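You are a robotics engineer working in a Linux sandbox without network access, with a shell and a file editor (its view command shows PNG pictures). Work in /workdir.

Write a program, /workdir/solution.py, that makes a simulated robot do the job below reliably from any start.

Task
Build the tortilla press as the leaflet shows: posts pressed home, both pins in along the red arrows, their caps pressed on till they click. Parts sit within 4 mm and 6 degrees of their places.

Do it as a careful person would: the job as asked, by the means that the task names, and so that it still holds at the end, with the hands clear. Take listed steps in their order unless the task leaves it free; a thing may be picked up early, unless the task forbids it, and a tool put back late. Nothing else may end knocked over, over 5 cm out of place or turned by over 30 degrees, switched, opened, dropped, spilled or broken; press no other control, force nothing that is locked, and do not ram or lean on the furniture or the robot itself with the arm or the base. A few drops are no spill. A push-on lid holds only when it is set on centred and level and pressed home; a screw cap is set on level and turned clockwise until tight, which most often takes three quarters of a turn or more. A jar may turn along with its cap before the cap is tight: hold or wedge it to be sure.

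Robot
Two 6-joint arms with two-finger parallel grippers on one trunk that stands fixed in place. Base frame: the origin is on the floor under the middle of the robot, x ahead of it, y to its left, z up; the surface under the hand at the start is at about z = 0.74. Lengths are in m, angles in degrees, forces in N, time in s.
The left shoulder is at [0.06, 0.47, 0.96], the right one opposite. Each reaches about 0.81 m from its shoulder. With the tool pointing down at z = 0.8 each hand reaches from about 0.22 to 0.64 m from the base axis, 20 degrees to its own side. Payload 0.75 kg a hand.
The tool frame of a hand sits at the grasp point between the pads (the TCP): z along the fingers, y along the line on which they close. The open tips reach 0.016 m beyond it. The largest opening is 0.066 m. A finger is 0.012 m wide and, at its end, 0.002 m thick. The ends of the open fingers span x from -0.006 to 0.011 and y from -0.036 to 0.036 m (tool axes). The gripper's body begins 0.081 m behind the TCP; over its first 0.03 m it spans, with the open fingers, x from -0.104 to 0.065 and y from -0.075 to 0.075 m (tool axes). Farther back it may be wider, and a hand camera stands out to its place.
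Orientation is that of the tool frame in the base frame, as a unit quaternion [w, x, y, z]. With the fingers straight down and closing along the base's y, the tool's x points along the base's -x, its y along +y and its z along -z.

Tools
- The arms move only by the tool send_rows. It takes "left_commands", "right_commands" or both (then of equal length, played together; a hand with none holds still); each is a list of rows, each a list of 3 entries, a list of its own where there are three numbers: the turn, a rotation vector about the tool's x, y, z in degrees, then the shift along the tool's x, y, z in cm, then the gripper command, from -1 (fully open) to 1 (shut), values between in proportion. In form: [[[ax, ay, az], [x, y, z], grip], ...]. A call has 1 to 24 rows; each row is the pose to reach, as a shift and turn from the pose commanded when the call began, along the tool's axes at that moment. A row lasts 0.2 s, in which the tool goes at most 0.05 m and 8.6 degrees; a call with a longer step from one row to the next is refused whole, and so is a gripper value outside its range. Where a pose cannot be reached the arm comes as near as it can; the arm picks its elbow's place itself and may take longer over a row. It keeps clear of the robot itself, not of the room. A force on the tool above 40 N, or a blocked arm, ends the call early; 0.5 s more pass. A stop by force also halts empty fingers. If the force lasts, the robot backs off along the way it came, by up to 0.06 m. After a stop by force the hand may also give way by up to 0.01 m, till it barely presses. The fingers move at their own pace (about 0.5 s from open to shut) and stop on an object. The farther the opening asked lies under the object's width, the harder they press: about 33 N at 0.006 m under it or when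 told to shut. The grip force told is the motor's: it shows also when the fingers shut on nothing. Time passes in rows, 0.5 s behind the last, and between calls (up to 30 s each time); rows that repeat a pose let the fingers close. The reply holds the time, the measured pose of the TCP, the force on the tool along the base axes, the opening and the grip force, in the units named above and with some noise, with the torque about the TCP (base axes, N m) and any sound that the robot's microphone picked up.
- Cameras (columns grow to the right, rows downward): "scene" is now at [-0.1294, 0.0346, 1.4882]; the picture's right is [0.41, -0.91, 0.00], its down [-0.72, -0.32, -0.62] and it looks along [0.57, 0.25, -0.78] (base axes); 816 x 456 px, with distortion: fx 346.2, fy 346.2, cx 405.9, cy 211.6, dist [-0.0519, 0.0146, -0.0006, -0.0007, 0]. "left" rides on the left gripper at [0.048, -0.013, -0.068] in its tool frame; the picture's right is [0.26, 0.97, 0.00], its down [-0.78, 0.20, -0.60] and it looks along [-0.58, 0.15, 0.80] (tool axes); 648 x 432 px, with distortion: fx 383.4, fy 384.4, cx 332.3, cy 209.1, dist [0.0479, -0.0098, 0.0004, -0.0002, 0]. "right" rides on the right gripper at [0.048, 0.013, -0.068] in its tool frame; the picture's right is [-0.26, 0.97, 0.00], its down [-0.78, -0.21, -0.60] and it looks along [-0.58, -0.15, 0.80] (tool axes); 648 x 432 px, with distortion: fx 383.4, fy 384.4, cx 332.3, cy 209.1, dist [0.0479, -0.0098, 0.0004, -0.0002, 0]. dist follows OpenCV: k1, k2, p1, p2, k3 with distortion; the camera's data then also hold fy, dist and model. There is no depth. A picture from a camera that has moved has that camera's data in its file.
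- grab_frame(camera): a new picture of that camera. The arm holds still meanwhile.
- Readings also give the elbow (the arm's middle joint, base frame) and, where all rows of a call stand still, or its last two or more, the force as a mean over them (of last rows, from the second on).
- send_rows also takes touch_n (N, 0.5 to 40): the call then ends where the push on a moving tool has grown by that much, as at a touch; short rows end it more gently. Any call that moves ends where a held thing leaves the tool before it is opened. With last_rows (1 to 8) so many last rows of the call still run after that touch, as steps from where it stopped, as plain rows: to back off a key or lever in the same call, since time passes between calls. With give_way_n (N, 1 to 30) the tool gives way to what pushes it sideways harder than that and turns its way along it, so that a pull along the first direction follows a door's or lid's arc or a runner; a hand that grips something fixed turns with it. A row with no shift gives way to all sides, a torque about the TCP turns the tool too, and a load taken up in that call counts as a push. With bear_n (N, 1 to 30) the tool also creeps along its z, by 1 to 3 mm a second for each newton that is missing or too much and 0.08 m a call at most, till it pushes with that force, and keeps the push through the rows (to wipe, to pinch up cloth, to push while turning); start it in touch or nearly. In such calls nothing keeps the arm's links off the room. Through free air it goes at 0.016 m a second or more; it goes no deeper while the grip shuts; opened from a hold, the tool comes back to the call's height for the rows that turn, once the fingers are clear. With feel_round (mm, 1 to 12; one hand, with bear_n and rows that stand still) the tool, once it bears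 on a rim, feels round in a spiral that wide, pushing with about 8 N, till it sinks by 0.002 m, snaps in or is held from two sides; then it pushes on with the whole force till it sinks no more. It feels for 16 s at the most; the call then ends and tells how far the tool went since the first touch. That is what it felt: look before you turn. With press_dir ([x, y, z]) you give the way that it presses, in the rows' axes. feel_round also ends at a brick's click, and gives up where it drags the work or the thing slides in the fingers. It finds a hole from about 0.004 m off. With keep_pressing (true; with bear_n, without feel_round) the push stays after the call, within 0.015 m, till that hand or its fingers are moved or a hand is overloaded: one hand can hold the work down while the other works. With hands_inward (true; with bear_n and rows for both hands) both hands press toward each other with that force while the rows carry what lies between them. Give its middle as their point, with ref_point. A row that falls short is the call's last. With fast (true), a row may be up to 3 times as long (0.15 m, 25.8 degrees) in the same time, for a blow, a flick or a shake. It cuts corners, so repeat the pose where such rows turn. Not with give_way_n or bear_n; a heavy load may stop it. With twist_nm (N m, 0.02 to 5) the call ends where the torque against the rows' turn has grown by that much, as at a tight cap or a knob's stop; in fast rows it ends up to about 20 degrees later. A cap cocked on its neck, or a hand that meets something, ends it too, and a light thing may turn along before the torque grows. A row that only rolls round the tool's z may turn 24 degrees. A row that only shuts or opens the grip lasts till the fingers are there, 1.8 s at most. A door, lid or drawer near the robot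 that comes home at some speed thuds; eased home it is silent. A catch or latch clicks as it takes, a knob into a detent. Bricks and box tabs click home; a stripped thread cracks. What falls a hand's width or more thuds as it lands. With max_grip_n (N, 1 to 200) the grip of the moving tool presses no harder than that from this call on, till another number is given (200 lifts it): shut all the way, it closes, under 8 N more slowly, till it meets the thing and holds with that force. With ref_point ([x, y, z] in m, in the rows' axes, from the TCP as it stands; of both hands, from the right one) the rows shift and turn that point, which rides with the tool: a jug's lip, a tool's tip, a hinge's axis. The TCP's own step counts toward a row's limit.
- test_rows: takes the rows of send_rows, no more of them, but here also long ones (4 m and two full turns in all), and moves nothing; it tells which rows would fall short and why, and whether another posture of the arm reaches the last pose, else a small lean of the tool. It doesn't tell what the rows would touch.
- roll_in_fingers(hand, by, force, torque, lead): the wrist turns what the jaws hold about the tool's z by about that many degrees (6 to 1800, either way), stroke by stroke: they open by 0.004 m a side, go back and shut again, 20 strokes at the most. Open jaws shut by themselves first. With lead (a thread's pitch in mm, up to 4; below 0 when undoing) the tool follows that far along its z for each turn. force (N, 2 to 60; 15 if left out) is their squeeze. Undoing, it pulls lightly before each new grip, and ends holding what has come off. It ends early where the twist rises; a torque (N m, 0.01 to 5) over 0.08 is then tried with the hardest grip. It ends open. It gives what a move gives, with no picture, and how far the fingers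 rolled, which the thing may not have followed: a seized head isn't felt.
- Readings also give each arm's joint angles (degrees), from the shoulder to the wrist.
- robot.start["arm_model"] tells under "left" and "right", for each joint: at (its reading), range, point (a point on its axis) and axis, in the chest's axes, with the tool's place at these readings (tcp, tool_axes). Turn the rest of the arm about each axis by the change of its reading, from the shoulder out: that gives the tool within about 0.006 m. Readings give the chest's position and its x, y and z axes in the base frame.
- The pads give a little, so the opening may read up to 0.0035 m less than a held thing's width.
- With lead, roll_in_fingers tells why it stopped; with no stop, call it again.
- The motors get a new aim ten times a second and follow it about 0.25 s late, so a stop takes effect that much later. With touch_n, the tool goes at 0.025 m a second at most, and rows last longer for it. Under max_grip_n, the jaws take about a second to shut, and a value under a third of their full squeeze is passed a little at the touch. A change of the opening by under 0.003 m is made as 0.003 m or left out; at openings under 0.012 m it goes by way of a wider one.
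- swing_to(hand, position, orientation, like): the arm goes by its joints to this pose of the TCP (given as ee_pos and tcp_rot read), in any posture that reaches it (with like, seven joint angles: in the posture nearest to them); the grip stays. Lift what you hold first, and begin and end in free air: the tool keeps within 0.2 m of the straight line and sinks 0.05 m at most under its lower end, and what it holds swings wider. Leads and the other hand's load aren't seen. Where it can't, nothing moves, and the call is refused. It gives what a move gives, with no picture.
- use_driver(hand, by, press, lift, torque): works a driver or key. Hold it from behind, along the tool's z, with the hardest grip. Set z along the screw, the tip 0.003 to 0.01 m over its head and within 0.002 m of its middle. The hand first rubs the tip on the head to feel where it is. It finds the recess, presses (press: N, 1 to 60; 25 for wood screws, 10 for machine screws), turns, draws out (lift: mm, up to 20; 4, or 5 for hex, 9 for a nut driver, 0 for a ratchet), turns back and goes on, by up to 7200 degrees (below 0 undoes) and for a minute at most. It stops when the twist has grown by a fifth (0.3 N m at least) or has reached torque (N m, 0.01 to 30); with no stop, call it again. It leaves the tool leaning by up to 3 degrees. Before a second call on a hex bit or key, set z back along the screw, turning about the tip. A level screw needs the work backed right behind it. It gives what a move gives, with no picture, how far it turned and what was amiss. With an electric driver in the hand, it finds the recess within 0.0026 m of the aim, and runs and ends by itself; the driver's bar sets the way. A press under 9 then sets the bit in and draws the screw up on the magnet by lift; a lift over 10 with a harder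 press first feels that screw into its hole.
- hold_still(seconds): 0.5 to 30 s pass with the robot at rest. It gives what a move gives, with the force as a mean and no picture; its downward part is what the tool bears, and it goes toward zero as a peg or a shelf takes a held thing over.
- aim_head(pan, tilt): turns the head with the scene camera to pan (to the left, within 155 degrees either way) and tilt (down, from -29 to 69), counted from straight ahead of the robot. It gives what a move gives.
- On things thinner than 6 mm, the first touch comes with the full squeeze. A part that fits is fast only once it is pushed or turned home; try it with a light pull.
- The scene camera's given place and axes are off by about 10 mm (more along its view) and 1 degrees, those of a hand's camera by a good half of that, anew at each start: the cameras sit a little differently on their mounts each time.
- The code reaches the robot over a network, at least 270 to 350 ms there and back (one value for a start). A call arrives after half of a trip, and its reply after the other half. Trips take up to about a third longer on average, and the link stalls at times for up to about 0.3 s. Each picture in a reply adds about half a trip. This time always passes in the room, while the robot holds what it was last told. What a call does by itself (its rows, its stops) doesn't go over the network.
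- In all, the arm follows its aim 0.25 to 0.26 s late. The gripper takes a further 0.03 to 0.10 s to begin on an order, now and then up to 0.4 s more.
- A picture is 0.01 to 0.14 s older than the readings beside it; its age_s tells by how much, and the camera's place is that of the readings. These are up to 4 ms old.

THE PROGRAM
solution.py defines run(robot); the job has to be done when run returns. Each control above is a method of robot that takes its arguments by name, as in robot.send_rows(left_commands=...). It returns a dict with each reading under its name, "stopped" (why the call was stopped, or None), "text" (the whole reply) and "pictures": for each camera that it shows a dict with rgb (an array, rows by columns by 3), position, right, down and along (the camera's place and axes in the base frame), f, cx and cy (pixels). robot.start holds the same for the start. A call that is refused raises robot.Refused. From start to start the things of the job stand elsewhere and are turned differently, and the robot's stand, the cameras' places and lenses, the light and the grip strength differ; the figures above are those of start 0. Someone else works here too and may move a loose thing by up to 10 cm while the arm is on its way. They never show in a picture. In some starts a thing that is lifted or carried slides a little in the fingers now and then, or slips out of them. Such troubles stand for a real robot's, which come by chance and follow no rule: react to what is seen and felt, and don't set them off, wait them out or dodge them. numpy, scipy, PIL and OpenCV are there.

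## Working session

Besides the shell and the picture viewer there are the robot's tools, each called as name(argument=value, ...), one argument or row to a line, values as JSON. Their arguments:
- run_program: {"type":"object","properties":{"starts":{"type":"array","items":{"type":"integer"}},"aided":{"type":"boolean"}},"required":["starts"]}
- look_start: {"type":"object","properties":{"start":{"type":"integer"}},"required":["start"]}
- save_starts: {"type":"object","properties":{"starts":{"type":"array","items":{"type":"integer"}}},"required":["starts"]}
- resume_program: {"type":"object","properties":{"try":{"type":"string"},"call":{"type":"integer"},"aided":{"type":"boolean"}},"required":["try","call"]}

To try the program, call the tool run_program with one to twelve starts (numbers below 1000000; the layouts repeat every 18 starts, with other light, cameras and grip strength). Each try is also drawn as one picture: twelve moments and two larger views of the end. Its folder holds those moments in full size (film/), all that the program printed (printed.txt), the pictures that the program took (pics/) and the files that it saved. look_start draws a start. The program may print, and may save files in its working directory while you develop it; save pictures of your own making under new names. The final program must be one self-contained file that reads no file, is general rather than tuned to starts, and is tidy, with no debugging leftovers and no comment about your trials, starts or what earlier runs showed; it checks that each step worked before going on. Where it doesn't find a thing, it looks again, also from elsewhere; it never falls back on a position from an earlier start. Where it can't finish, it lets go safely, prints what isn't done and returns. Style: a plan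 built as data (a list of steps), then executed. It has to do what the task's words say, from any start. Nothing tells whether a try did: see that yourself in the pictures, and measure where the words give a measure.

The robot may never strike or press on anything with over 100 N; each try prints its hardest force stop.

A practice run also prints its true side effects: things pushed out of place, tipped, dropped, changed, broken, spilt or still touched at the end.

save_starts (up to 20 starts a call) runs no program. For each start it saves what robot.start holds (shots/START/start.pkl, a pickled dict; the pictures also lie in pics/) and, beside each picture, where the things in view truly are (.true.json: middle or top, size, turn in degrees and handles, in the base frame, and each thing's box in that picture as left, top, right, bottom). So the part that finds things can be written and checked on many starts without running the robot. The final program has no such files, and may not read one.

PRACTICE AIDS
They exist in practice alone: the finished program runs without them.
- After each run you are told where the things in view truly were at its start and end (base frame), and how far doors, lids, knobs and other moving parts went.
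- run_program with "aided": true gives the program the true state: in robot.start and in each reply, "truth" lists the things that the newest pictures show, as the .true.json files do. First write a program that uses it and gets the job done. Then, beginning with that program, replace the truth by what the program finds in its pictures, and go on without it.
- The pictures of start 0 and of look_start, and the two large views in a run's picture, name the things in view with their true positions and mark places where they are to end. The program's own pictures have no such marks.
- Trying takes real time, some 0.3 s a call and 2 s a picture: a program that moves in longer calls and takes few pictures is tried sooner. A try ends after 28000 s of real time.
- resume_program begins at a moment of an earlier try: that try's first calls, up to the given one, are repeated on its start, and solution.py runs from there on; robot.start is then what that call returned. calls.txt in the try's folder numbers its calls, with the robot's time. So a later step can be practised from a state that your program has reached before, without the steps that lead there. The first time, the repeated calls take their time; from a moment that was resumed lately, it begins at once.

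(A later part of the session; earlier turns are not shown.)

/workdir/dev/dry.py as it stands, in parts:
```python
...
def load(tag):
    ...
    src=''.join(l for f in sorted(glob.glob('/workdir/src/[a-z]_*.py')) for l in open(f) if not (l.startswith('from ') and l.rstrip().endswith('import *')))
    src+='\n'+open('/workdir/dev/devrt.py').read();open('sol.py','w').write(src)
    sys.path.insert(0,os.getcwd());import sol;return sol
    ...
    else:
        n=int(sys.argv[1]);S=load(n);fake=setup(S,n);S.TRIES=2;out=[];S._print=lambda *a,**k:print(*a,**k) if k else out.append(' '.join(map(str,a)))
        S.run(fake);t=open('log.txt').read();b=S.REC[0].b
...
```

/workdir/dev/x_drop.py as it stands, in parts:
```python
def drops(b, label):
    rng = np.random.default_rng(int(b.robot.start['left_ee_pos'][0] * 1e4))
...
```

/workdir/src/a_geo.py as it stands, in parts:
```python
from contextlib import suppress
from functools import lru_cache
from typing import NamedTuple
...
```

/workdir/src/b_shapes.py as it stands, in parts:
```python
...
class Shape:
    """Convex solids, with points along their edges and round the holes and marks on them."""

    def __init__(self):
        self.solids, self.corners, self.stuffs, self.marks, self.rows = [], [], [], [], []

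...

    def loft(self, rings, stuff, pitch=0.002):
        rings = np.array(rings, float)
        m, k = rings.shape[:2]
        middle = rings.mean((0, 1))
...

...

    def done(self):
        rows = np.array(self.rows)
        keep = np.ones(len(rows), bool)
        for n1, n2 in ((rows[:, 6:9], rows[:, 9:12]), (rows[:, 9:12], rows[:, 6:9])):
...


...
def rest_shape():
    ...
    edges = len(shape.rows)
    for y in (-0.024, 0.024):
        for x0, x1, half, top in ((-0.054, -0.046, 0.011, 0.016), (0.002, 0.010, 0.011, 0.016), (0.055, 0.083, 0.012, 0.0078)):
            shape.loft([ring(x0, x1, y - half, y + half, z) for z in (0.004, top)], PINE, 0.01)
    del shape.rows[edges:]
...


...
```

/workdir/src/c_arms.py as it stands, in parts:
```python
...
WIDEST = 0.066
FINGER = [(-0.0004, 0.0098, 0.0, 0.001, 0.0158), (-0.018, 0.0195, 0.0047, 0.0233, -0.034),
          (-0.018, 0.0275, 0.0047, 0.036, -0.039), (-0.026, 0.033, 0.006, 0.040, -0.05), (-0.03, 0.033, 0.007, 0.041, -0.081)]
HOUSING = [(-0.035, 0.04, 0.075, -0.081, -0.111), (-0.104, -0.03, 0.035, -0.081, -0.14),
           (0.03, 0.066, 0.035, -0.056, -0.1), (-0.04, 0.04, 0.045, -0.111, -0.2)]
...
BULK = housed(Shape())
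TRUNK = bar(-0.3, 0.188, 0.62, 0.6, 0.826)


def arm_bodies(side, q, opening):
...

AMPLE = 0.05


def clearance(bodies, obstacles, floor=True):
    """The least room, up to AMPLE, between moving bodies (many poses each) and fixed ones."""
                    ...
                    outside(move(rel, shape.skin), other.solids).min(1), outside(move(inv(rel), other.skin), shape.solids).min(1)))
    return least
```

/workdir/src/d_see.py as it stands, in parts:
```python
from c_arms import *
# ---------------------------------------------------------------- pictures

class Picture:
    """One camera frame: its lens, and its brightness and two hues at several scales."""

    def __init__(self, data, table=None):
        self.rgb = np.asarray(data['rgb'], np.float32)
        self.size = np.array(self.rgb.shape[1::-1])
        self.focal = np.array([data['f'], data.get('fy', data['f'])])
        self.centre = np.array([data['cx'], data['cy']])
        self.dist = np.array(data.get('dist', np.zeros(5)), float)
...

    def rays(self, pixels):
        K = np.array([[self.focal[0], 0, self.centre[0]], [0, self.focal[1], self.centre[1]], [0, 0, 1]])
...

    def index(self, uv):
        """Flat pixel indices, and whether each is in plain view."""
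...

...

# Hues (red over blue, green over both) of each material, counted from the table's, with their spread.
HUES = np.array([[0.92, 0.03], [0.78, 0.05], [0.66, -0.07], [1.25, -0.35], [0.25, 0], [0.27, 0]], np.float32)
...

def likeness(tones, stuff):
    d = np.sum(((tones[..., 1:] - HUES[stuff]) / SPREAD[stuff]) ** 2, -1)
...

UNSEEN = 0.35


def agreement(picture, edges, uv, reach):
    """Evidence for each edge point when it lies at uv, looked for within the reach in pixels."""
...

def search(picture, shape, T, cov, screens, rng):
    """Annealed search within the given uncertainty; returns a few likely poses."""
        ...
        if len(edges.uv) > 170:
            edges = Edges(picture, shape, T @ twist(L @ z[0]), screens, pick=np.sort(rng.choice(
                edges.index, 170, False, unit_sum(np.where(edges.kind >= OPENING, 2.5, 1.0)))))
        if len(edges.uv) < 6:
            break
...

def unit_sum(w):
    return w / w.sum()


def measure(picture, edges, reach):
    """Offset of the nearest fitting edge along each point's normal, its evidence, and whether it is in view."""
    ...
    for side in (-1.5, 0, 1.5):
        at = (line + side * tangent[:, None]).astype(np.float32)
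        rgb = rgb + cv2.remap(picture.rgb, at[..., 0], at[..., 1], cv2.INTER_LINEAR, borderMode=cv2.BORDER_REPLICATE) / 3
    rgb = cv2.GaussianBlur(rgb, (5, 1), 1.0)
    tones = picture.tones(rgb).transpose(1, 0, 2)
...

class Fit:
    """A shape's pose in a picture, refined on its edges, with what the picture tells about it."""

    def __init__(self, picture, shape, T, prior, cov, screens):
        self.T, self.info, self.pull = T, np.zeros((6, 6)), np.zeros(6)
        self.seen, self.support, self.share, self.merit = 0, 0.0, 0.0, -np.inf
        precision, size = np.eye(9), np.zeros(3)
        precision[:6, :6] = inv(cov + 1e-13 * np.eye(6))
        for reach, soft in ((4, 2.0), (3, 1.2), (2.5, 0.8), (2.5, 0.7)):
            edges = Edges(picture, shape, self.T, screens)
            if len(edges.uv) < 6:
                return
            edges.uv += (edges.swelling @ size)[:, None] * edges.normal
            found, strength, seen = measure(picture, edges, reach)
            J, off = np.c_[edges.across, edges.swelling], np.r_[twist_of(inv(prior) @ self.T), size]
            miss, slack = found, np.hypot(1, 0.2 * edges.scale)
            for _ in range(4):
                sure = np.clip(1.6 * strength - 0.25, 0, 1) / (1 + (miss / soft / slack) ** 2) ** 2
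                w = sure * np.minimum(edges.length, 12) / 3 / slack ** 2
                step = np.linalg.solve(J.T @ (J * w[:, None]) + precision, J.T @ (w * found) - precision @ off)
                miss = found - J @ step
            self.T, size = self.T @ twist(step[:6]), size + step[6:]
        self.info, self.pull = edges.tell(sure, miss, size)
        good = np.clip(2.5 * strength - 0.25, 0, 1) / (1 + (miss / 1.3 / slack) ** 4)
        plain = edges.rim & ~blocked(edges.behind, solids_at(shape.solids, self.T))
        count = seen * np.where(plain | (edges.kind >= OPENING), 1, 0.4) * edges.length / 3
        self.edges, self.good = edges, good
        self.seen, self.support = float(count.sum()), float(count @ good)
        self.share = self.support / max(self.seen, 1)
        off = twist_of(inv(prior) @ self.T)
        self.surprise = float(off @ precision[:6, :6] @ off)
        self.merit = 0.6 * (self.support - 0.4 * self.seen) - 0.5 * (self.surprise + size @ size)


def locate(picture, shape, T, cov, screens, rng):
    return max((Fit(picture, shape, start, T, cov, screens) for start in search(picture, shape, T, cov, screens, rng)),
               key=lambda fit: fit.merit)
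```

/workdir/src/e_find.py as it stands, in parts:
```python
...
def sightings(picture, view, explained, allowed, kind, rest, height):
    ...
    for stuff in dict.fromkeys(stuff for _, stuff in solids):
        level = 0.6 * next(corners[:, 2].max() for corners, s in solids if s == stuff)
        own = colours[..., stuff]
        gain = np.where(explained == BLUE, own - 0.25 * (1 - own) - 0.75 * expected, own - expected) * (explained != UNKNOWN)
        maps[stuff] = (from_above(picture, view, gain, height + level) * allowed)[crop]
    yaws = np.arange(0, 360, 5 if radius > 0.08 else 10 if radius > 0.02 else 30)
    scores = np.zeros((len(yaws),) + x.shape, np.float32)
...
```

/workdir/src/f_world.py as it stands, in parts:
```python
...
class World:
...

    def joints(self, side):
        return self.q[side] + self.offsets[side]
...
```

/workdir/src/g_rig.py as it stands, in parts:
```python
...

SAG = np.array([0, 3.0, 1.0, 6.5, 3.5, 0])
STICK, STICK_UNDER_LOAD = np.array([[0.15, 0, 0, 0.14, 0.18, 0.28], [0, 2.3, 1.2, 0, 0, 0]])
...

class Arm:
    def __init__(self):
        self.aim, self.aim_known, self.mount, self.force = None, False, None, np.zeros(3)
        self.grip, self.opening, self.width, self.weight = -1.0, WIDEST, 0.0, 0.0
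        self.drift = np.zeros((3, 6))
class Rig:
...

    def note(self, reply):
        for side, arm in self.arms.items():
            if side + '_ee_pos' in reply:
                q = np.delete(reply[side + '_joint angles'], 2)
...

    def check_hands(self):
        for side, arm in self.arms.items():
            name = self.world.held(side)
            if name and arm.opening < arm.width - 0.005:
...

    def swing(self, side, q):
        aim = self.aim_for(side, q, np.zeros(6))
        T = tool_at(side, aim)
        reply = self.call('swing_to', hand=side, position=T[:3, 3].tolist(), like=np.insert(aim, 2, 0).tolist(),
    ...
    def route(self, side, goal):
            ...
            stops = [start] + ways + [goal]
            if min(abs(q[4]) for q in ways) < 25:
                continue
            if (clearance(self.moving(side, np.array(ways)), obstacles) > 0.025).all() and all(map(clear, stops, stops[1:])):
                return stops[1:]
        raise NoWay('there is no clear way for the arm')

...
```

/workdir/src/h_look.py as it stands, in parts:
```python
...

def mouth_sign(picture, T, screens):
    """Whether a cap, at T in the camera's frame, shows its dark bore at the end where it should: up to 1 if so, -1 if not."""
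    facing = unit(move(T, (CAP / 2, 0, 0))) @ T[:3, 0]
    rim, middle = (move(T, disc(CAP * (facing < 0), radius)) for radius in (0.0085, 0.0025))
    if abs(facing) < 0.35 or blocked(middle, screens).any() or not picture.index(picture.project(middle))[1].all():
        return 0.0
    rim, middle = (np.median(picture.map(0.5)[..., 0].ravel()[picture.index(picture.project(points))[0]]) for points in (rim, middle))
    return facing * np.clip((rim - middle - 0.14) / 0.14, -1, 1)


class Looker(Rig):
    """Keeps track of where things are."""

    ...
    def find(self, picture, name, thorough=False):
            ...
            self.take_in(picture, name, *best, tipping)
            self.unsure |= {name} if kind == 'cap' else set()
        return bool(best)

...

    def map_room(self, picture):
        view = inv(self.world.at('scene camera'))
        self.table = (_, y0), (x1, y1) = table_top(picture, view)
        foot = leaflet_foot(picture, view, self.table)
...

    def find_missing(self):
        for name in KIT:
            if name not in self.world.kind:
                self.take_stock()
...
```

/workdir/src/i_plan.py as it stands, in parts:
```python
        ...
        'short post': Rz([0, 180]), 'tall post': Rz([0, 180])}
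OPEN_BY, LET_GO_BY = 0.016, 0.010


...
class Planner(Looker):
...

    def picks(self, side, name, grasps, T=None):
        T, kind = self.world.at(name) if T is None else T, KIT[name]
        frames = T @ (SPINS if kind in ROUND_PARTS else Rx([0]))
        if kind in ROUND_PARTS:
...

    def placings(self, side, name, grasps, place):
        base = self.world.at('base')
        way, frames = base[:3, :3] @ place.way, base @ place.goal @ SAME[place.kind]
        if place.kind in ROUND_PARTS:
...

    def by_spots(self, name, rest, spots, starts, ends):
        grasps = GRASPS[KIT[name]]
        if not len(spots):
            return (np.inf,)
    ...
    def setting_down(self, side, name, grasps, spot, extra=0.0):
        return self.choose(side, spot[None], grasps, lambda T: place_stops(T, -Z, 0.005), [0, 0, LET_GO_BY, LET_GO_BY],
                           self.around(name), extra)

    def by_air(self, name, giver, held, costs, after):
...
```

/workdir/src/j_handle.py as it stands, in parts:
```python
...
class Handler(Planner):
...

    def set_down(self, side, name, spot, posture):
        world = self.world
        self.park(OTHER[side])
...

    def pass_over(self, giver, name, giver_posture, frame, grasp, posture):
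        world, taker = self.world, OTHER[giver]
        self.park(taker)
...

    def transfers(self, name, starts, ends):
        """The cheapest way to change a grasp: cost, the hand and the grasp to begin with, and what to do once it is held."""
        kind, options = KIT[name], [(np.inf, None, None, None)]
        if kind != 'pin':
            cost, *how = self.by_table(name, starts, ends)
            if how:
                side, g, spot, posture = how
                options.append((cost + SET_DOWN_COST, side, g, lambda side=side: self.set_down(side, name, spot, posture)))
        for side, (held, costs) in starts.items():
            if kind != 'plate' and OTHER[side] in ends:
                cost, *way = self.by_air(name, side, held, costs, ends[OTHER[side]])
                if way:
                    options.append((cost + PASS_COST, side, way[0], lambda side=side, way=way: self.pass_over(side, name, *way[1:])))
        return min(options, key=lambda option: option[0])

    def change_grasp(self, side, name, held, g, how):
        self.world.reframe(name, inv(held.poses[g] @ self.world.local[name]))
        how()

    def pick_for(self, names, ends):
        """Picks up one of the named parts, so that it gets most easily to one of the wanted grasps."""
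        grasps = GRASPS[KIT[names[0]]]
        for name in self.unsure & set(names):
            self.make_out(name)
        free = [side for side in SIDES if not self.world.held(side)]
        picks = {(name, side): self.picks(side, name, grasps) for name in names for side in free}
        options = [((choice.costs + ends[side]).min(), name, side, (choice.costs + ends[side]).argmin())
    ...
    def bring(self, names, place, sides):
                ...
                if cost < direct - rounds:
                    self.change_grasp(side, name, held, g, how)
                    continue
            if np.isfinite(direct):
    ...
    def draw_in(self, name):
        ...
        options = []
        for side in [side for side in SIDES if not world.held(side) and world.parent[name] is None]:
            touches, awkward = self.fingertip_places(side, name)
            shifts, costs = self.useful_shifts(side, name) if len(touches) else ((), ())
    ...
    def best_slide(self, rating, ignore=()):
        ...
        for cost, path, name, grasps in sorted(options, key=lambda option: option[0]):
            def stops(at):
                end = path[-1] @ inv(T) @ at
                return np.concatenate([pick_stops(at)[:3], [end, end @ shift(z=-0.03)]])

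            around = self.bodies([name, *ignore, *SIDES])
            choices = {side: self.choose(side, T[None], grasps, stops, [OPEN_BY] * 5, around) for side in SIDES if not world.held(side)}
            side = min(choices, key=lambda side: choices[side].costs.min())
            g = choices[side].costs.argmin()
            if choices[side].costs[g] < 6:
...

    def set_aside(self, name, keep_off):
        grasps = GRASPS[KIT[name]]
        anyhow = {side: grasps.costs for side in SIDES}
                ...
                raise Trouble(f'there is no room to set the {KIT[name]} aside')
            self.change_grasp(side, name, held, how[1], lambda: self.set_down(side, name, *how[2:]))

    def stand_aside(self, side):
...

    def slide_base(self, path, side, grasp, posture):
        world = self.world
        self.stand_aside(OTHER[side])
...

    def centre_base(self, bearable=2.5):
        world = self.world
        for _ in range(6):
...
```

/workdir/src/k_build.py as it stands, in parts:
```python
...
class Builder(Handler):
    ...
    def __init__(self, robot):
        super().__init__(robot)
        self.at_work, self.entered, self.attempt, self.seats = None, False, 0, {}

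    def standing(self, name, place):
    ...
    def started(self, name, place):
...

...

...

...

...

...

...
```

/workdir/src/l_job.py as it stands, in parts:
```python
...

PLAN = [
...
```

```bash
cd /workdir && git init -q . 2>/dev/null; cp -r src /tmp/src_before_tidy; rm -rf .git; awk 'length>120 {print substr(FILENAME,5,1)":"FNR":"$0}' src/*.py
```

```text
b:147:    shape = Shape().loft([rect(w, w, z) for w, z in ((0.0838, 0), (0.085, 0.0012), (0.085, 0.0188), (0.0838, 0.02))], OAK, 0.003)
b:175:        for x0, x1, half, top in ((-0.054, -0.046, 0.011, 0.016), (0.002, 0.010, 0.011, 0.016), (0.055, 0.083, 0.012, 0.0078)):
c:11:          (-0.018, 0.0275, 0.0047, 0.036, -0.039), (-0.026, 0.033, 0.006, 0.040, -0.05), (-0.03, 0.033, 0.007, 0.041, -0.081)]
c:125:            near = np.flatnonzero((outside(move(rel, shape.middle), other.solids) < shape.radius + AMPLE) & (least > -0.004))
c:129:                    outside(move(rel, shape.skin), other.solids).min(1), outside(move(inv(rel), other.skin), shape.solids).min(1)))
d:111:        steps = [np.broadcast_to(e, rows[:, :3].shape) for e in np.eye(3)] + [np.cross(e, rows[:, :3]) for e in np.eye(3)]
d:115:        # An outline may look a little wide or narrow; that of a steel shaft, which mirrors what is round it, much more so.
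d:117:        self.swelling = self.scale[:, None] * np.c_[0.15 * (self.rim & ~steel), 0.5 * steel * along, 0.5 * steel * (1 - along)]
d:234:        rgb = rgb + cv2.remap(picture.rgb, at[..., 0], at[..., 1], cv2.INTER_LINEAR, borderMode=cv2.BORDER_REPLICATE) / 3
d:242:    worth = peak * strength * np.sqrt(slope / (slope.max(1, keepdims=True) + 1e-6)) * np.exp(-0.5 * (offsets / (0.7 * reach)) ** 2)
e:19:        d = np.min([np.sum(((picture.map(0.5)[:, :, None] - LOOKS - share * (GLARE - LOOKS)) / LOOKS_SPREAD) ** 2, -1) + 4 * share
e:50:    blue = cv2.erode((from_above(picture, view, materials(picture)[..., BLUE], TABLE) > 0.7).astype(np.uint8), np.ones((5, 5)))
e:103:        gain = np.where(explained == BLUE, own - 0.25 * (1 - own) - 0.75 * expected, own - expected) * (explained != UNKNOWN)
e:122:        peaks = np.flatnonzero((top >= np.roll(top, 1)) & (top >= np.roll(top, -1)) & (top > max(least, top.max() - 0.2)))
e:124:                  for i in (peaks[np.argsort(-top[peaks])][:4] if kind != 'cap' or not len(peaks) else range(len(yaws)))]
g:113:            reply['stopped'] = reply['stopped'] or ('a row was out of reach' if 'out of reach' in reply['text'] else None)
g:233:            need = np.min([end - 0.002 + 0.15 * norm((q - e) * SWEEP, axis=1) for end, e in zip(ends, (start, goal))], 0)
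g:252:            if (clearance(self.moving(side, np.array(ways)), obstacles) > 0.025).all() and all(map(clear, stops, stops[1:])):
h:21:    """Whether a cap, at T in the camera's frame, shows its dark bore at the end where it should: up to 1 if so, -1 if not."""
h:26:    rim, middle = (np.median(picture.map(0.5)[..., 0].ravel()[picture.index(picture.project(points))[0]]) for points in (rim, middle))
h:61:            self.world.read(camera, pinned(camera, self.world.q[camera], picture.told @ inv(self.arms[camera].mount), 0.03))
h:122:        for T, shape in sorted(self.in_view(picture.camera, but), key=lambda body: -norm(move(body[0], body[1].middle))):
h:147:        seen = [sighting for height, allowed in self.surfaces(tipping, name) for rest in RESTS[kind][:None if thorough else 1]
h:156:            cov = level(T, 5, 5 if shape.radius > 0.02 else 12, 1 + 1000 * doubt[2], 0.5 + np.degrees(doubt[3]) + 3 * tipping, shape.middle)
h:182:        self.fixtures += [(np.eye(4), Shape().loft([ring(*wall, z) for z in (TABLE, 1.4)], BLACK, 0.2).done()) for wall in walls]
h:236:        eye = pose(None, point) @ Rz(rng.uniform(-180, 180, n)) @ Ry(rng.uniform(lowest, 180, n)) @ Rz(rng.uniform(-180, 180, n))
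h:262:            return np.sqrt(np.trace(cov[:3, :3]) + 0.05 ** 2 * np.trace(cov[3:, 3:])) * (1 + 0.25 * norm((q - world.joints(side)) * SWEEP))
h:273:        for side in sorted((side for side in SIDES if not world.held(side)), key=lambda side: norm(point - shoulder(side))):
h:329:            a, b = (locate(picture, SHAPES[KIT[name]], T, level(world.at(name), 2, 2, 0.1, 0.1), self.screens('scene camera', name), self.rng)
i:44:    poses = face @ Rz(azimuths) @ shift(z=-0.001 - 0.005 * np.sin(np.radians(abs(tilts)))) @ Ry(tilts) @ shift(-PAD[0], 0, -TIP)
i:90:    """What it costs to push a pin or a cap with the fingers askew to it. A pin goes in by its head, and best in view."""
i:100:    """What it costs to press a post home with the tool at T: that means aiming lower, and the robot won't aim into its trunk."""
i:128:    """For each of some grasps: the cost, the first posture, and which of the part's equivalent frames it is meant for."""
i:159:                    crowded = np.where((room < 0.001) | (above < 0.001), np.inf, 1.5 * np.clip(1 - room / 0.012, 0, None) ** 2)
i:184:        choice = self.choose(side, frames, grasps, pick_stops, [OPEN_BY] * 3 + [0, 0], self.around(name), (tilt / 50) ** 2)
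i:192:        choice = self.choose(side, frames, grasps, lambda T: place_stops(T, way, place.stroke), [0, 0, LET_GO_BY, LET_GO_BY],
i:265:        tools = where @ Rz(SIDES[giver] * rng.uniform(20, 130, count)) @ Ry(rng.uniform(80, 180, count)) @ Rz(rng.uniform(0, 360, count))
i:280:            extra = (giving[usable, None] + after[wanted[fits]] + 2 * np.clip(1 - room[fits] / 0.02, 0, None) ** 2).ravel()
j:66:        least, most = (-0.0022, 0.0002) if KIT[name] in ROUND_PARTS and width else (-0.004, 0.005 if name == 'base' else 0.002)
j:130:        """The cheapest way to change a grasp: cost, the hand and the grasp to begin with, and what to do once it is held."""
j:136:                options.append((cost + SET_DOWN_COST, side, g, lambda side=side: self.set_down(side, name, spot, posture)))
j:141:                    options.append((cost + PASS_COST, side, way[0], lambda side=side, way=way: self.pass_over(side, name, *way[1:])))
j:164:            options += [(picks[name, side].costs.min() + 30, name, side, picks[name, side].costs.argmin()) for side in free]
j:189:                    cost, _, g, how = self.transfers(name, starts, {s: 3 * self.rng.random(len(grasps.costs)) for s in SIDES})
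j:208:        costs = self.rate(side, np.stack([shift(z=0.04) @ touches, touches]), [[AJAR], [0]], self.around(name), extra, len(tilt))[0]
j:218:        room = np.array([clearance([(pose(None, share * shifts) @ T, shape)], obstacles, False) for share in np.linspace(0, 1, 9)])
j:220:        fine = (room[1:] > np.minimum(room[0] - 0.002, 0.006)).all(0) & (inside > min(self.inside_edge(middle) - 0.001, 0.025))
j:223:        picks = [min(self.picks(side, name, GRASPS[KIT[name]], pose(None, 0.85 * v) @ T).costs.min(), 6) for v in shifts[fine]]
j:235:                stops = np.stack([shift(z=0.04) @ touches[t]] + [pose(None, share * shifts[s]) @ touches[t] for share in (0, 0.5, 1)])
j:236:                costs, postures = self.rate(side, stops, [[AJAR], [0], [0], [0]], self.around(name), awkward[t] + costs[s])
j:279:            grips += [(name, world.local[name], GRASPS[KIT[name]]) for name in posts] or [('base', shift(y=y), WALL_GRASPS)]
j:286:        posts = [(world.at(name), world.shape(name)) for name in self.loose_parts() if 'post' in name and name not in ignore]
j:304:            choices = {side: self.choose(side, T[None], grasps, stops, [OPEN_BY] * 5, around) for side in SIDES if not world.held(side)}
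j:328:            self.go(side, joints_near(side, pose(tool_at(side, ahead)[:3, :3], (0.45, -SIDES[side] * 0.37, 0.9)), ahead))
j:357:                self.set_aside(min(loose, key=lambda name: clearance([(world.at(name)[None], world.shape(name))], swept, False)), swept)
j:364:        """Where no hand can take a part straight to its place, one lifts it out of the way while the other centres the base."""
j:368:        if min((self.picks(side, name, grasps).costs + self.placings(side, name, grasps, place).costs).min() for side in SIDES) > 6:
k:26:        """How far a part is short of its place along the way in, how far aside, and by how many degrees it is turned."""
k:34:        return -0.008 < out < place.stroke - 0.003 and aside < (0.005 if 'post' in place.kind else 0.012) and degrees < 10
k:80:        missed = any(there is False and picture.fits['base'].seen > 100 for there, picture in zip(seen['base'], pictures))
k:94:        """Brings the free hand's camera to where it tells most about how the part stands. Gives the cameras to look with."""
k:99:        stops = np.array([self.tool_for(name, place, place.stroke / 2), home, home @ shift(z=-0.03), shift(z=0.02) @ home @ shift(z=-0.03)])
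k:100:        keep_off = [body for q in joints_near(side, stops, world.joints(side)) if np.isfinite(q).all() for body in arm_bodies(side, q, 0.05)]
k:141:        choices = {side: self.choose(side, frames, grasps, lambda at: np.concatenate([pick_stops(at)[:3], [pose(None, push) @ at]]),
k:142:                                     [OPEN_BY] * 3 + [LET_GO_BY], self.bodies([name, *free]), costs) for side in sides if side in free}
k:154:        grasps, push = (PRODS if by_tips else GRASPS)[place.kind], max(self.standing(name, place)[0] - 0.002, 0) * self.way(place)
k:178:        """Moves a part along the way in, swaying from side to side if it has to find a slot. Gives the force it meets."""
k:181:        self.line(side, self.tool_for(name, place, out, aside), 0.01 if sway else 0.025, via, free=False, force=-force * self.way(place))
k:206:        return {side: (self.tool_for(name, place, self.standing(name, place)[0]), -force * self.way(place)) for side, name, place in work}
k:247:        loose = [world.at(name)[:3, 3] for name in world.kind if KIT[name] == places[0].kind and world.parent[name] is None]
k:248:        begun = [place for place in empty for name in world.kind if KIT[name] == place.kind and self.started(name, place)]
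k:265:        self.settle(side, self.tool_for(name, place, 0.004), move(self.world.local[name], place.lead), Z, tries=3, free=False)
k:281:        """Slides a pin through in a light grip, so that it lines itself up. If it sticks, the other hand holds the press."""
k:311:        if not (self.press(work, CAP_FORCE) or any(self.press_briskly(work) for _ in range(3) if self.nearly_home(name, place))):
k:332:            place = min((place for place in places if place.kind == KIT[name]), key=lambda place: self.standing(name, place)[1])
```

```bash
cd /workdir && cat > /tmp/t1.py <<'E'
import sys;sys.path.insert(0,'/workdir/dev');from ed import *
# ---- a
sub('a_geo.py',"from contextlib import suppress\n",'''"""Builds the tortilla press: four posts, the plate and the lever, two pins and their caps.

The parts are found by fitting their shapes to the cameras' pictures. The same pictures tell a Kalman filter how far off
the arms' readings are, so that one hand can set a part in while the other watches it or holds against it.
The job itself is the list PLAN at the end of the file."""
from contextlib import suppress
''')
# ---- b
sub('b_shapes.py',"""    shape = Shape().loft([rect(w, w, z) for w, z in ((0.0838, 0), (0.085, 0.0012), (0.085, 0.0188), (0.0838, 0.02))], OAK, 0.003)
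""","""    profile = (0.0838, 0), (0.085, 0.0012), (0.085, 0.0188), (0.0838, 0.02)
    shape = Shape().loft([rect(w, w, z) for w, z in profile], OAK, 0.003)
""")
sub('b_shapes.py',"""    for y in (-0.024, 0.024):
        for x0, x1, half, top in ((-0.054, -0.046, 0.011, 0.016), (0.002, 0.010, 0.011, 0.016), (0.055, 0.083, 0.012, 0.0078)):
""","""    saddles = (-0.054, -0.046, 0.011, 0.016), (0.002, 0.010, 0.011, 0.016), (0.055, 0.083, 0.012, 0.0078)
    for y in (-0.024, 0.024):
        for x0, x1, half, top in saddles:
""")
sub('b_shapes.py',"""    def loft(self, rings, stuff, pitch=0.002):
""",'''    def loft(self, rings, stuff, pitch=0.002):
        """Adds the solid that is spanned by a row of rings with equally many corners."""
''')
sub('b_shapes.py',"""    def done(self):
""",'''    def done(self):
        """Drops the edges that are buried where solids meet."""
''')
sub('b_shapes.py','''    """Convex solids, with points along their edges and round the holes and marks on them."""
''','''    """Convex solids, with points along their edges and round the holes and marks on them.

    Each of its rows holds a point, the step to the next, the normals on both sides, the kind of edge and the material."""
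'''.replace("Each of its rows holds a point, the step to the next, the normals on both sides, the kind of edge and the material.","Each row holds a point, the step to the next, the normals on both sides, the kind of edge and the material."))
# ---- c
sub('c_arms.py',"""FINGER = [(-0.0004, 0.0098, 0.0, 0.001, 0.0158), (-0.018, 0.0195, 0.0047, 0.0233, -0.034),
          (-0.018, 0.0275, 0.0047, 0.036, -0.039), (-0.026, 0.033, 0.006, 0.040, -0.05), (-0.03, 0.033, 0.007, 0.041, -0.081)]
""","""# In tool axes: a finger's sections as x0, x1, y0, y1, z, and the boxes of the gripper's body as x0, x1, y, z0, z1.
FINGER = [(-0.0004, 0.0098, 0.0, 0.001, 0.0158), (-0.018, 0.0195, 0.0047, 0.0233, -0.034),
          (-0.018, 0.0275, 0.0047, 0.036, -0.039), (-0.026, 0.033, 0.006, 0.040, -0.05),
          (-0.03, 0.033, 0.007, 0.041, -0.081)]
""")
cut('c_arms.py',"            near = np.flatnonzero((outside(move(rel","    return least","""            close = outside(move(rel, shape.middle), other.solids) < shape.radius + AMPLE
            near = np.flatnonzero(close & (least > -0.004))
            if len(near):
                rel = rel[near].astype(np.float32)
                least[near] = np.min([least[near], outside(move(rel, shape.skin), other.solids).min(1),
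                                      outside(move(inv(rel), other.skin), shape.solids).min(1)], 0)
""")
sub('c_arms.py',"""TRUNK = bar(-0.3, 0.188, 0.62, 0.6, 0.826)
""","""TRUNK = bar(-0.3, 0.188, 0.62, 0.6, 0.826)
AMPLE = 0.05
""")
sub('c_arms.py',"""AMPLE = 0.05


def clearance""","def clearance")
# ---- d
sub('d_see.py',"""from c_arms import *
# ---------------------------------------------------------------- pictures

""","""from c_arms import *

# ---------------------------------------------------------------- fitting shapes to pictures

# Hues (red over blue, green over both) of each material, counted from the table's, with their spread.
HUES = np.array([[0.92, 0.03], [0.78, 0.05], [0.66, -0.07], [1.25, -0.35], [0.25, 0], [0.27, 0]], np.float32)
SPREAD = np.array([[0.33, 0.13], [0.33, 0.13], [0.30, 0.13], [0.50, 0.25], [0.35, 0.15], [0.28, 0.15]], np.float32)
UNSEEN = 0.35


""")
s=open('/workdir/src/d_see.py').read()
i=s.rindex("# Hues (red over");j=s.index("def likeness");s=s[:i]+s[j:]
s=s.replace("UNSEEN = 0.35\n\n\ndef agreement","def agreement");open('/workdir/src/d_see.py','w').write(s)
cut('d_see.py',"    def rays(self, pixels):","    def index(self","")
sub('d_see.py',"""        steps = [np.broadcast_to(e, rows[:, :3].shape) for e in np.eye(3)] + [np.cross(e, rows[:, :3]) for e in np.eye(3)]
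""","""        steps = [X, Y, Z] + [np.cross(axis, rows[:, :3]) for axis in (X, Y, Z)]
""")
sub('d_see.py',"that of a steel shaft, which mirrors what is round it, much more so.","that of a mirroring steel shaft much more so.")
sub('d_see.py',"""        self.swelling = self.scale[:, None] * np.c_[0.15 * (self.rim & ~steel), 0.5 * steel * along, 0.5 * steel * (1 - along)]
""","""        millimetres = np.c_[0.15 * (self.rim & ~steel), 0.5 * steel * along, 0.5 * steel * (1 - along)]
        self.swelling = self.scale[:, None] * millimetres
""")
sub('d_see.py',"""        at = (line + side * tangent[:, None]).astype(np.float32)
        rgb = rgb + cv2.remap(picture.rgb, at[..., 0], at[..., 1], cv2.INTER_LINEAR, borderMode=cv2.BORDER_REPLICATE) / 3
""","""        at = (line + side * tangent[:, None]).astype(np.float32)
        rgb = rgb + cv2.remap(picture.rgb, at, None, cv2.INTER_LINEAR, borderMode=cv2.BORDER_REPLICATE) / 3
""")
sub('d_see.py',"""    worth = peak * strength * np.sqrt(slope / (slope.max(1, keepdims=True) + 1e-6)) * np.exp(-0.5 * (offsets / (0.7 * reach)) ** 2)
""","""    nearness = np.exp(-0.5 * (offsets / (0.7 * reach)) ** 2)
    worth = peak * strength * np.sqrt(slope / (slope.max(1, keepdims=True) + 1e-6)) * nearness
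""")
sub('d_see.py',"""            edges = Edges(picture, shape, T @ twist(L @ z[0]), screens, pick=np.sort(rng.choice(
                edges.index, 170, False, unit_sum(np.where(edges.kind >= OPENING, 2.5, 1.0)))))
""","""            odds = np.where(edges.kind >= OPENING, 2.5, 1.0)
            pick = np.sort(rng.choice(edges.index, 170, False, odds / odds.sum()))
            edges = Edges(picture, shape, T @ twist(L @ z[0]), screens, pick=pick)
""")
sub('d_see.py',"""def unit_sum(w):
    return w / w.sum()


""","")
s=open('/workdir/src/d_see.py').read();i=s.index("def search(");j=s.index("def measure(")
s=s[:i]+s[i:j].replace("spread","wander")+s[j:];open('/workdir/src/d_see.py','w').write(s)
cut('d_see.py',"class Fit:","def locate(",'''class Fit:
    """A shape's pose in a picture, refined on its edges, with what the picture tells about it.

    It has the length of the edges in view (seen), the share of them that are found, how far the pose is from the prior
    one (surprise), and a merit that weighs all that."""

    def __init__(self, picture, shape, T, prior, cov, screens):
        self.T, self.info, self.pull = T, np.zeros((6, 6)), np.zeros(6)
        self.seen, self.share, self.surprise, self.merit = 0, 0.0, 0.0, -np.inf
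        precision, size = np.eye(9), np.zeros(3)
        precision[:6, :6] = inv(cov + 1e-13 * np.eye(6))
        for reach, soft in ((4, 2.0), (3, 1.2), (2.5, 0.8), (2.5, 0.7)):
            edges = Edges(picture, shape, self.T, screens)
            if len(edges.uv) < 6:
                return
            edges.uv += (edges.swelling @ size)[:, None] * edges.normal
            found, strength, seen = measure(picture, edges, reach)
            J, off = np.c_[edges.across, edges.swelling], np.r_[twist_of(inv(prior) @ self.T), size]
            miss, slack = found, np.hypot(1, 0.2 * edges.scale)
            for _ in range(4):
                sure = np.clip(1.6 * strength - 0.25, 0, 1) / (1 + (miss / soft / slack) ** 2) ** 2
                w = sure * np.minimum(edges.length, 12) / 3 / slack ** 2
                step = np.linalg.solve(J.T @ (J * w[:, None]) + precision, J.T @ (w * found) - precision @ off)
                miss = found - J @ step
            self.T, size = self.T @ twist(step[:6]), size + step[6:]
        self.info, self.pull = edges.tell(sure, miss, size)
        self.tally(shape, edges, seen, np.clip(2.5 * strength - 0.25, 0, 1) / (1 + (miss / 1.3 / slack) ** 4))
        off = twist_of(inv(prior) @ self.T)
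        self.surprise = float(off @ precision[:6, :6] @ off)
        self.merit = 0.6 * (self.share * max(self.seen, 1) - 0.4 * self.seen) - 0.5 * (self.surprise + size @ size)

    def tally(self, shape, edges, seen, good):
        """Sums up the edges; those with the shape itself behind them are faint and count for less."""
        plain = edges.rim & ~blocked(edges.behind, solids_at(shape.solids, self.T))
        count = seen * np.where(plain | (edges.kind >= OPENING), 1, 0.4) * edges.length / 3
        self.seen = float(count.sum())
        self.share = float(count @ good) / max(self.seen, 1)


''')
sub('d_see.py',"def locate(picture, shape, T, cov, screens, rng):\n",'def locate(picture, shape, T, cov, screens, rng):\n    """The best fit of a shape that is expected at T in the camera\'s frame, with that covariance."""\n')
# ---- e
sub('e_find.py',"""        d = np.min([np.sum(((picture.map(0.5)[:, :, None] - LOOKS - share * (GLARE - LOOKS)) / LOOKS_SPREAD) ** 2, -1) + 4 * share
                    for share in (0, 0.35)], 0)
""","""        off = picture.map(0.5)[:, :, None] - LOOKS
        d = np.min([np.sum(((off - glare * (GLARE - LOOKS)) / LOOKS_SPREAD) ** 2, -1) + 4 * glare
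                    for glare in (0, 0.35)], 0)
""")
sub('e_find.py',"""    blue = cv2.erode((from_above(picture, view, materials(picture)[..., BLUE], TABLE) > 0.7).astype(np.uint8), np.ones((5, 5)))
    _, labels, stats, _ = cv2.connectedComponentsWithStats(blue)
""","""    blue = from_above(picture, view, materials(picture)[..., BLUE], TABLE) > 0.7
    _, labels, stats, _ = cv2.connectedComponentsWithStats(cv2.erode(blue.astype(np.uint8), np.ones((5, 5))))
""")
sub('e_find.py',"""        level = 0.6 * next(corners[:, 2].max() for corners, s in solids if s == stuff)
        own = colours[..., stuff]
        gain = np.where(explained == BLUE, own - 0.25 * (1 - own) - 0.75 * expected, own - expected) * (explained != UNKNOWN)
        maps[stuff] = (from_above(picture, view, gain, height + level) * allowed)[crop]
""","""        above = 0.6 * next(corners[:, 2].max() for corners, s in solids if s == stuff)
        own = colours[..., stuff]
        gain = np.where(explained == BLUE, own - 0.25 * (1 - own) - 0.75 * expected, own - expected)
        maps[stuff] = (from_above(picture, view, gain * (explained != UNKNOWN), height + above) * allowed)[crop]
""")
sub('e_find.py',"""        peaks = np.flatnonzero((top >= np.roll(top, 1)) & (top >= np.roll(top, -1)) & (top > max(least, top.max() - 0.2)))
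        found += [(float(top[i]), shift(x.flat[where[i]], y.flat[where[i]], height) @ Rz(yaws[i]) @ rest)
                  for i in (peaks[np.argsort(-top[peaks])][:4] if kind != 'cap' or not len(peaks) else range(len(yaws)))]
""","""        crests = (top >= np.roll(top, 1)) & (top >= np.roll(top, -1))
        peaks = np.flatnonzero(crests & (top > max(least, top.max() - 0.2)))
        for i in range(len(yaws)) if kind == 'cap' and len(peaks) else peaks[np.argsort(-top[peaks])][:4]:
            found.append((float(top[i]), shift(x.flat[where[i]], y.flat[where[i]], height) @ Rz(yaws[i]) @ rest))
""")
# ---- g
sub('g_rig.py',"""            reply['stopped'] = reply['stopped'] or ('a row was out of reach' if 'out of reach' in reply['text'] else None)
""","""            if 'out of reach' in reply['text'] and not reply['stopped']:
                reply['stopped'] = 'a row was out of reach'
""")
sub('g_rig.py',"""            need = np.min([end - 0.002 + 0.15 * norm((q - e) * SWEEP, axis=1) for end, e in zip(ends, (start, goal))], 0)
""","""            need = np.min([room - 0.002 + 0.15 * norm((q - end) * SWEEP, axis=1)
                           for room, end in zip(ends, (start, goal))], 0)
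""")
sub('g_rig.py',"""            if min(abs(q[4]) for q in ways) < 25:
                continue
            if (clearance(self.moving(side, np.array(ways)), obstacles) > 0.025).all() and all(map(clear, stops, stops[1:])):
""","""            if min(abs(q[4]) for q in ways) < 25:
                continue
            roomy = (clearance(self.moving(side, np.array(ways)), obstacles) > 0.025).all()
            if roomy and all(map(clear, stops, stops[1:])):
""")
sub('g_rig.py',"""SAG = np.array(""","""# For each joint: how far it sags and sticks (degrees), its stiffness (N m a radian), how unwilling it is to make
# a small step, and how far the hand sweeps (m a degree).
SAG = np.array(""")
sub('g_rig.py',"""class Arm:
""",'''class Arm:
    """What is known of an arm: its motors' aim, its grip and load, and how it drifts from the expected lag."""

''')
sub('g_rig.py',"""    def swing(self, side, q):
""",'''    def swing(self, side, q):
        """Goes to a posture by the joints."""
''')
sub('g_rig.py',"""    def note(self, reply):
""",'''    def note(self, reply):
        """Takes in the readings and the sounds of a reply."""
''')
sub('g_rig.py',"""    def check_hands(self):
""",'''    def check_hands(self):
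        """Fingers that have closed further have lost what they held."""
''')
E
python3 /tmp/t1.py && cat > /tmp/t2.py <<'E'
import sys;sys.path.insert(0,'/workdir/dev');from ed import *
f='h_look.py'
cut(f,"def mouth_sign(","class Looker",'''def mouth_sign(picture, T, screens):
    """Up to 1 if a cap, at T in the camera's frame, has its dark bore at the expected end; down to -1 if not."""
    facing = unit(move(T, (CAP / 2, 0, 0))) @ T[:3, 0]
    rim, middle = (move(T, disc(CAP * (facing < 0), radius)) for radius in (0.0085, 0.0025))
    if abs(facing) < 0.35 or blocked(middle, screens).any() or not picture.index(picture.project(middle))[1].all():
        return 0.0
    light = picture.map(0.5)[..., 0].ravel()
    rim, middle = (np.median(light[picture.index(picture.project(points))[0]]) for points in (rim, middle))
    return facing * np.clip((rim - middle - 0.14) / 0.14, -1, 1)


''')
sub(f,"""            self.world.read(camera, pinned(camera, self.world.q[camera], picture.told @ inv(self.arms[camera].mount), 0.03))
""","""            tool = picture.told @ inv(self.arms[camera].mount)
            self.world.read(camera, pinned(camera, self.world.q[camera], tool, 0.03))
""")
sub(f,"""        for T, shape in sorted(self.in_view(picture.camera, but), key=lambda body: -norm(move(body[0], body[1].middle))):
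""","""        bodies = self.in_view(picture.camera, but)
        for T, shape in sorted(bodies, key=lambda body: -norm(move(body[0], body[1].middle))):
""")
sub(f,"""        seen = [sighting for height, allowed in self.surfaces(tipping, name) for rest in RESTS[kind][:None if thorough else 1]
                for sighting in""","""        seen = [sighting for height, allowed in self.surfaces(tipping, name)
                for rest in RESTS[kind][:None if thorough else 1]
                for sighting in""")
sub(f,"""            cov = level(T, 5, 5 if shape.radius > 0.02 else 12, 1 + 1000 * doubt[2], 0.5 + np.degrees(doubt[3]) + 3 * tipping, shape.middle)
""","""            yaw, tilt = 5 if shape.radius > 0.02 else 12, 0.5 + np.degrees(doubt[3]) + 3 * tipping
            cov = level(T, 5, yaw, 1 + 1000 * doubt[2], tilt, shape.middle)
""")
sub(f,"""            self.unsure |= {name} if kind == 'cap' else set()
""","""            if kind == 'cap':
                self.unsure.add(name)
""")
sub(f,"""        self.fixtures += [(np.eye(4), Shape().loft([ring(*wall, z) for z in (TABLE, 1.4)], BLACK, 0.2).done()) for wall in walls]
""","""        for wall in walls:
            self.fixtures.append((np.eye(4), Shape().loft([ring(*wall, z) for z in (TABLE, 1.4)], BLACK, 0.2).done()))
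""")
sub(f,"""    def map_room(self, picture):
""",'''    def map_room(self, picture):
        """Finds the table and the leaflet; the arms keep off the leaflet and within the table's sides."""
''')
sub(f,"""        eye = pose(None, point) @ Rz(rng.uniform(-180, 180, n)) @ Ry(rng.uniform(lowest, 180, n)) @ Rz(rng.uniform(-180, 180, n))
""","""        azimuth, tilt, roll = (rng.uniform(least, 180, n) for least in (-180, lowest, -180))
        eye = pose(None, point) @ Rz(azimuth) @ Ry(tilt) @ Rz(roll)
""")
sub(f,"""            return np.sqrt(np.trace(cov[:3, :3]) + 0.05 ** 2 * np.trace(cov[3:, 3:])) * (1 + 0.25 * norm((q - world.joints(side)) * SWEEP))
""","""            way = norm((q - world.joints(side)) * SWEEP)
            return np.sqrt(np.trace(cov[:3, :3]) + 0.05 ** 2 * np.trace(cov[3:, 3:])) * (1 + 0.25 * way)
""")
sub(f,"""        for side in sorted((side for side in SIDES if not world.held(side)), key=lambda side: norm(point - shoulder(side))):
""","""        for side in sorted(world.empty_hands(), key=lambda side: norm(point - shoulder(side))):
""")
sub('f_world.py',"""    def joints(self, side):""","""    def empty_hands(self):
        return [side for side in SIDES if not self.held(side)]

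    def joints(self, side):""")
sub(f,"""            a, b = (locate(picture, SHAPES[KIT[name]], T, level(world.at(name), 2, 2, 0.1, 0.1), self.screens('scene camera', name), self.rng)
                    for picture in (first, last))
""","""            cov, screens = level(world.at(name), 2, 2, 0.1, 0.1), self.screens('scene camera', name)
            a, b = (locate(picture, world.shape(name), T, cov, screens, self.rng) for picture in (first, last))
""")
sub(f,"""    def find_missing(self):
""",'''    def find_missing(self):
        """Looks again for parts that are lost, first with the scene camera and then from elsewhere."""
''')
f='i_plan.py'
sub(f,"""    poses = face @ Rz(azimuths) @ shift(z=-0.001 - 0.005 * np.sin(np.radians(abs(tilts)))) @ Ry(tilts) @ shift(-PAD[0], 0, -TIP)
""","""    off = 0.001 + 0.005 * np.sin(np.radians(abs(tilts)))
    poses = face @ Rz(azimuths) @ shift(z=-off) @ Ry(tilts) @ shift(-PAD[0], 0, -TIP)
""")
sub(f,"What it costs to push a pin or a cap with the fingers askew to it. A pin goes in by its head, and best in view.","What it costs to push a pin or a cap with the fingers askew to it. A pin goes in by its head, best in view.")
sub(f,"What it costs to press a post home with the tool at T: that means aiming lower, and the robot won't aim into its trunk.","What it costs to press a post with the tool at T: that takes aiming lower, but never into the robot's trunk.")
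sub(f,"For each of some grasps: the cost, the first posture, and which of the part's equivalent frames it is meant for.","For each of some grasps: the cost, the first posture, and which of the part's equivalent frames it is for.")
sub(f,"""                    crowded = np.where((room < 0.001) | (above < 0.001), np.inf, 1.5 * np.clip(1 - room / 0.012, 0, None) ** 2)
""","""                    touching = np.minimum(room, above) < 0.001
                    crowded = np.where(touching, np.inf, 1.5 * np.clip(1 - room / 0.012, 0, None) ** 2)
""")
sub(f,"""        choice = self.choose(side, frames, grasps, pick_stops, [OPEN_BY] * 3 + [0, 0], self.around(name), (tilt / 50) ** 2)
""","""        choice = self.choose(side, frames, grasps, pick_stops, PICKING, self.around(name), (tilt / 50) ** 2)
""")
sub(f,"""        choice = self.choose(side, frames, grasps, lambda T: place_stops(T, way, place.stroke), [0, 0, LET_GO_BY, LET_GO_BY],
                             self.around(name), slant""","""        choice = self.choose(side, frames, grasps, lambda T: place_stops(T, way, place.stroke), PLACING,
                             self.around(name), slant""")
sub(f,"""        return self.choose(side, spot[None], grasps, lambda T: place_stops(T, -Z, 0.005), [0, 0, LET_GO_BY, LET_GO_BY],
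                           self.around(name), extra)
""","""        return self.choose(side, spot[None], grasps, lambda T: place_stops(T, -Z, 0.005), PLACING,
                           self.around(name), extra)
""")
sub(f,"""OPEN_BY, LET_GO_BY = 0.016, 0.010
""","""# How much wider than a part the fingers stand, and that at each of the stops on the way to pick it up or place it.
OPEN_BY, LET_GO_BY = 0.016, 0.010
PICKING, PLACING = [OPEN_BY] * 3 + [0, 0], [0, 0, LET_GO_BY, LET_GO_BY]
""")
sub(f,"""        tools = where @ Rz(SIDES[giver] * rng.uniform(20, 130, count)) @ Ry(rng.uniform(80, 180, count)) @ Rz(rng.uniform(0, 360, count))
""","""        azimuth, tilt, roll = (rng.uniform(*limits, count) for limits in ((20, 130), (80, 180), (0, 360)))
        tools = where @ Rz(SIDES[giver] * azimuth) @ Ry(tilt) @ Rz(roll)
""")
sub(f,"""            extra = (giving[usable, None] + after[wanted[fits]] + 2 * np.clip(1 - room[fits] / 0.02, 0, None) ** 2).ravel()
""","""            crowding = 2 * np.clip(1 - room[fits] / 0.02, 0, None) ** 2
            extra = (giving[usable, None] + after[wanted[fits]] + crowding).ravel()
""")
sub(f,"""    def picks(self, side, name, grasps, T=None):
""",'''    def picks(self, side, name, grasps, T=None):
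        """Rates grasps for picking a part up where it lies, or at T."""
''')
sub(f,"""    def placings(self, side, name, grasps, place):
""",'''    def placings(self, side, name, grasps, place):
        """Rates grasps for setting a part in its place."""
''')
sub(f,"""    def by_spots(self, name, rest, spots, starts, ends):
""",'''    def by_spots(self, name, rest, spots, starts, ends):
        """As by_table, for one way of resting and the given spots."""
''')
f='j_handle.py'
sub(f,"""        least, most = (-0.0022, 0.0002) if KIT[name] in ROUND_PARTS and width else (-0.004, 0.005 if name == 'base' else 0.002)
        if not""","""        least, most = -0.004, 0.005 if name == 'base' else 0.002
        if KIT[name] in ROUND_PARTS and width:
            least, most = -0.0022, 0.0002
        if not""")
cut(f,"    def transfers(self","    def pick_for(",'''    def transfers(self, name, starts, ends):
        """The cheapest way to change a grasp: cost, the hand and grasp to begin with, and what to do once it is held.

        The starts give each hand's grasps and their costs; the ends give what each of the part's grasps then costs."""
        kind, options = KIT[name], [(np.inf, None, None, None)]
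        if kind != 'pin':
            cost, *how = self.by_table(name, starts, ends)
            if how:
                side, g, spot, posture = how
                options.append((cost + SET_DOWN_COST, side, g, partial(self.set_down, side, name, spot, posture)))
        for side, (held, costs) in starts.items():
            if kind != 'plate' and OTHER[side] in ends:
                cost, *way = self.by_air(name, side, held, costs, ends[OTHER[side]])
                if way:
                    options.append((cost + PASS_COST, side, way[0], partial(self.pass_over, side, name, *way[1:])))
        return min(options, key=lambda option: option[0])

    def held_by(self, name, G):
        """Describes a held part by the one of its equivalent frames in which the tool is at G."""
        self.world.reframe(name, inv(G @ self.world.local[name]))

''')
sub('a_geo.py',"from functools import lru_cache","from functools import lru_cache, partial")
sub(f,"""                    self.change_grasp(side, name, held, g, how)
""","""                    self.held_by(name, held.poses[g])
                    how()
""")
sub(f,"""            self.change_grasp(side, name, held, how[1], lambda: self.set_down(side, name, *how[2:]))
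""","""            self.held_by(name, held.poses[how[1]])
            self.set_down(side, name, *how[2:])
""")
sub(f,"""        free = [side for side in SIDES if not self.world.held(side)]
        picks =""","""        free = self.world.empty_hands()
        picks =""")
sub(f,"""            options += [(picks[name, side].costs.min() + 30, name, side, picks[name, side].costs.argmin()) for side in free]
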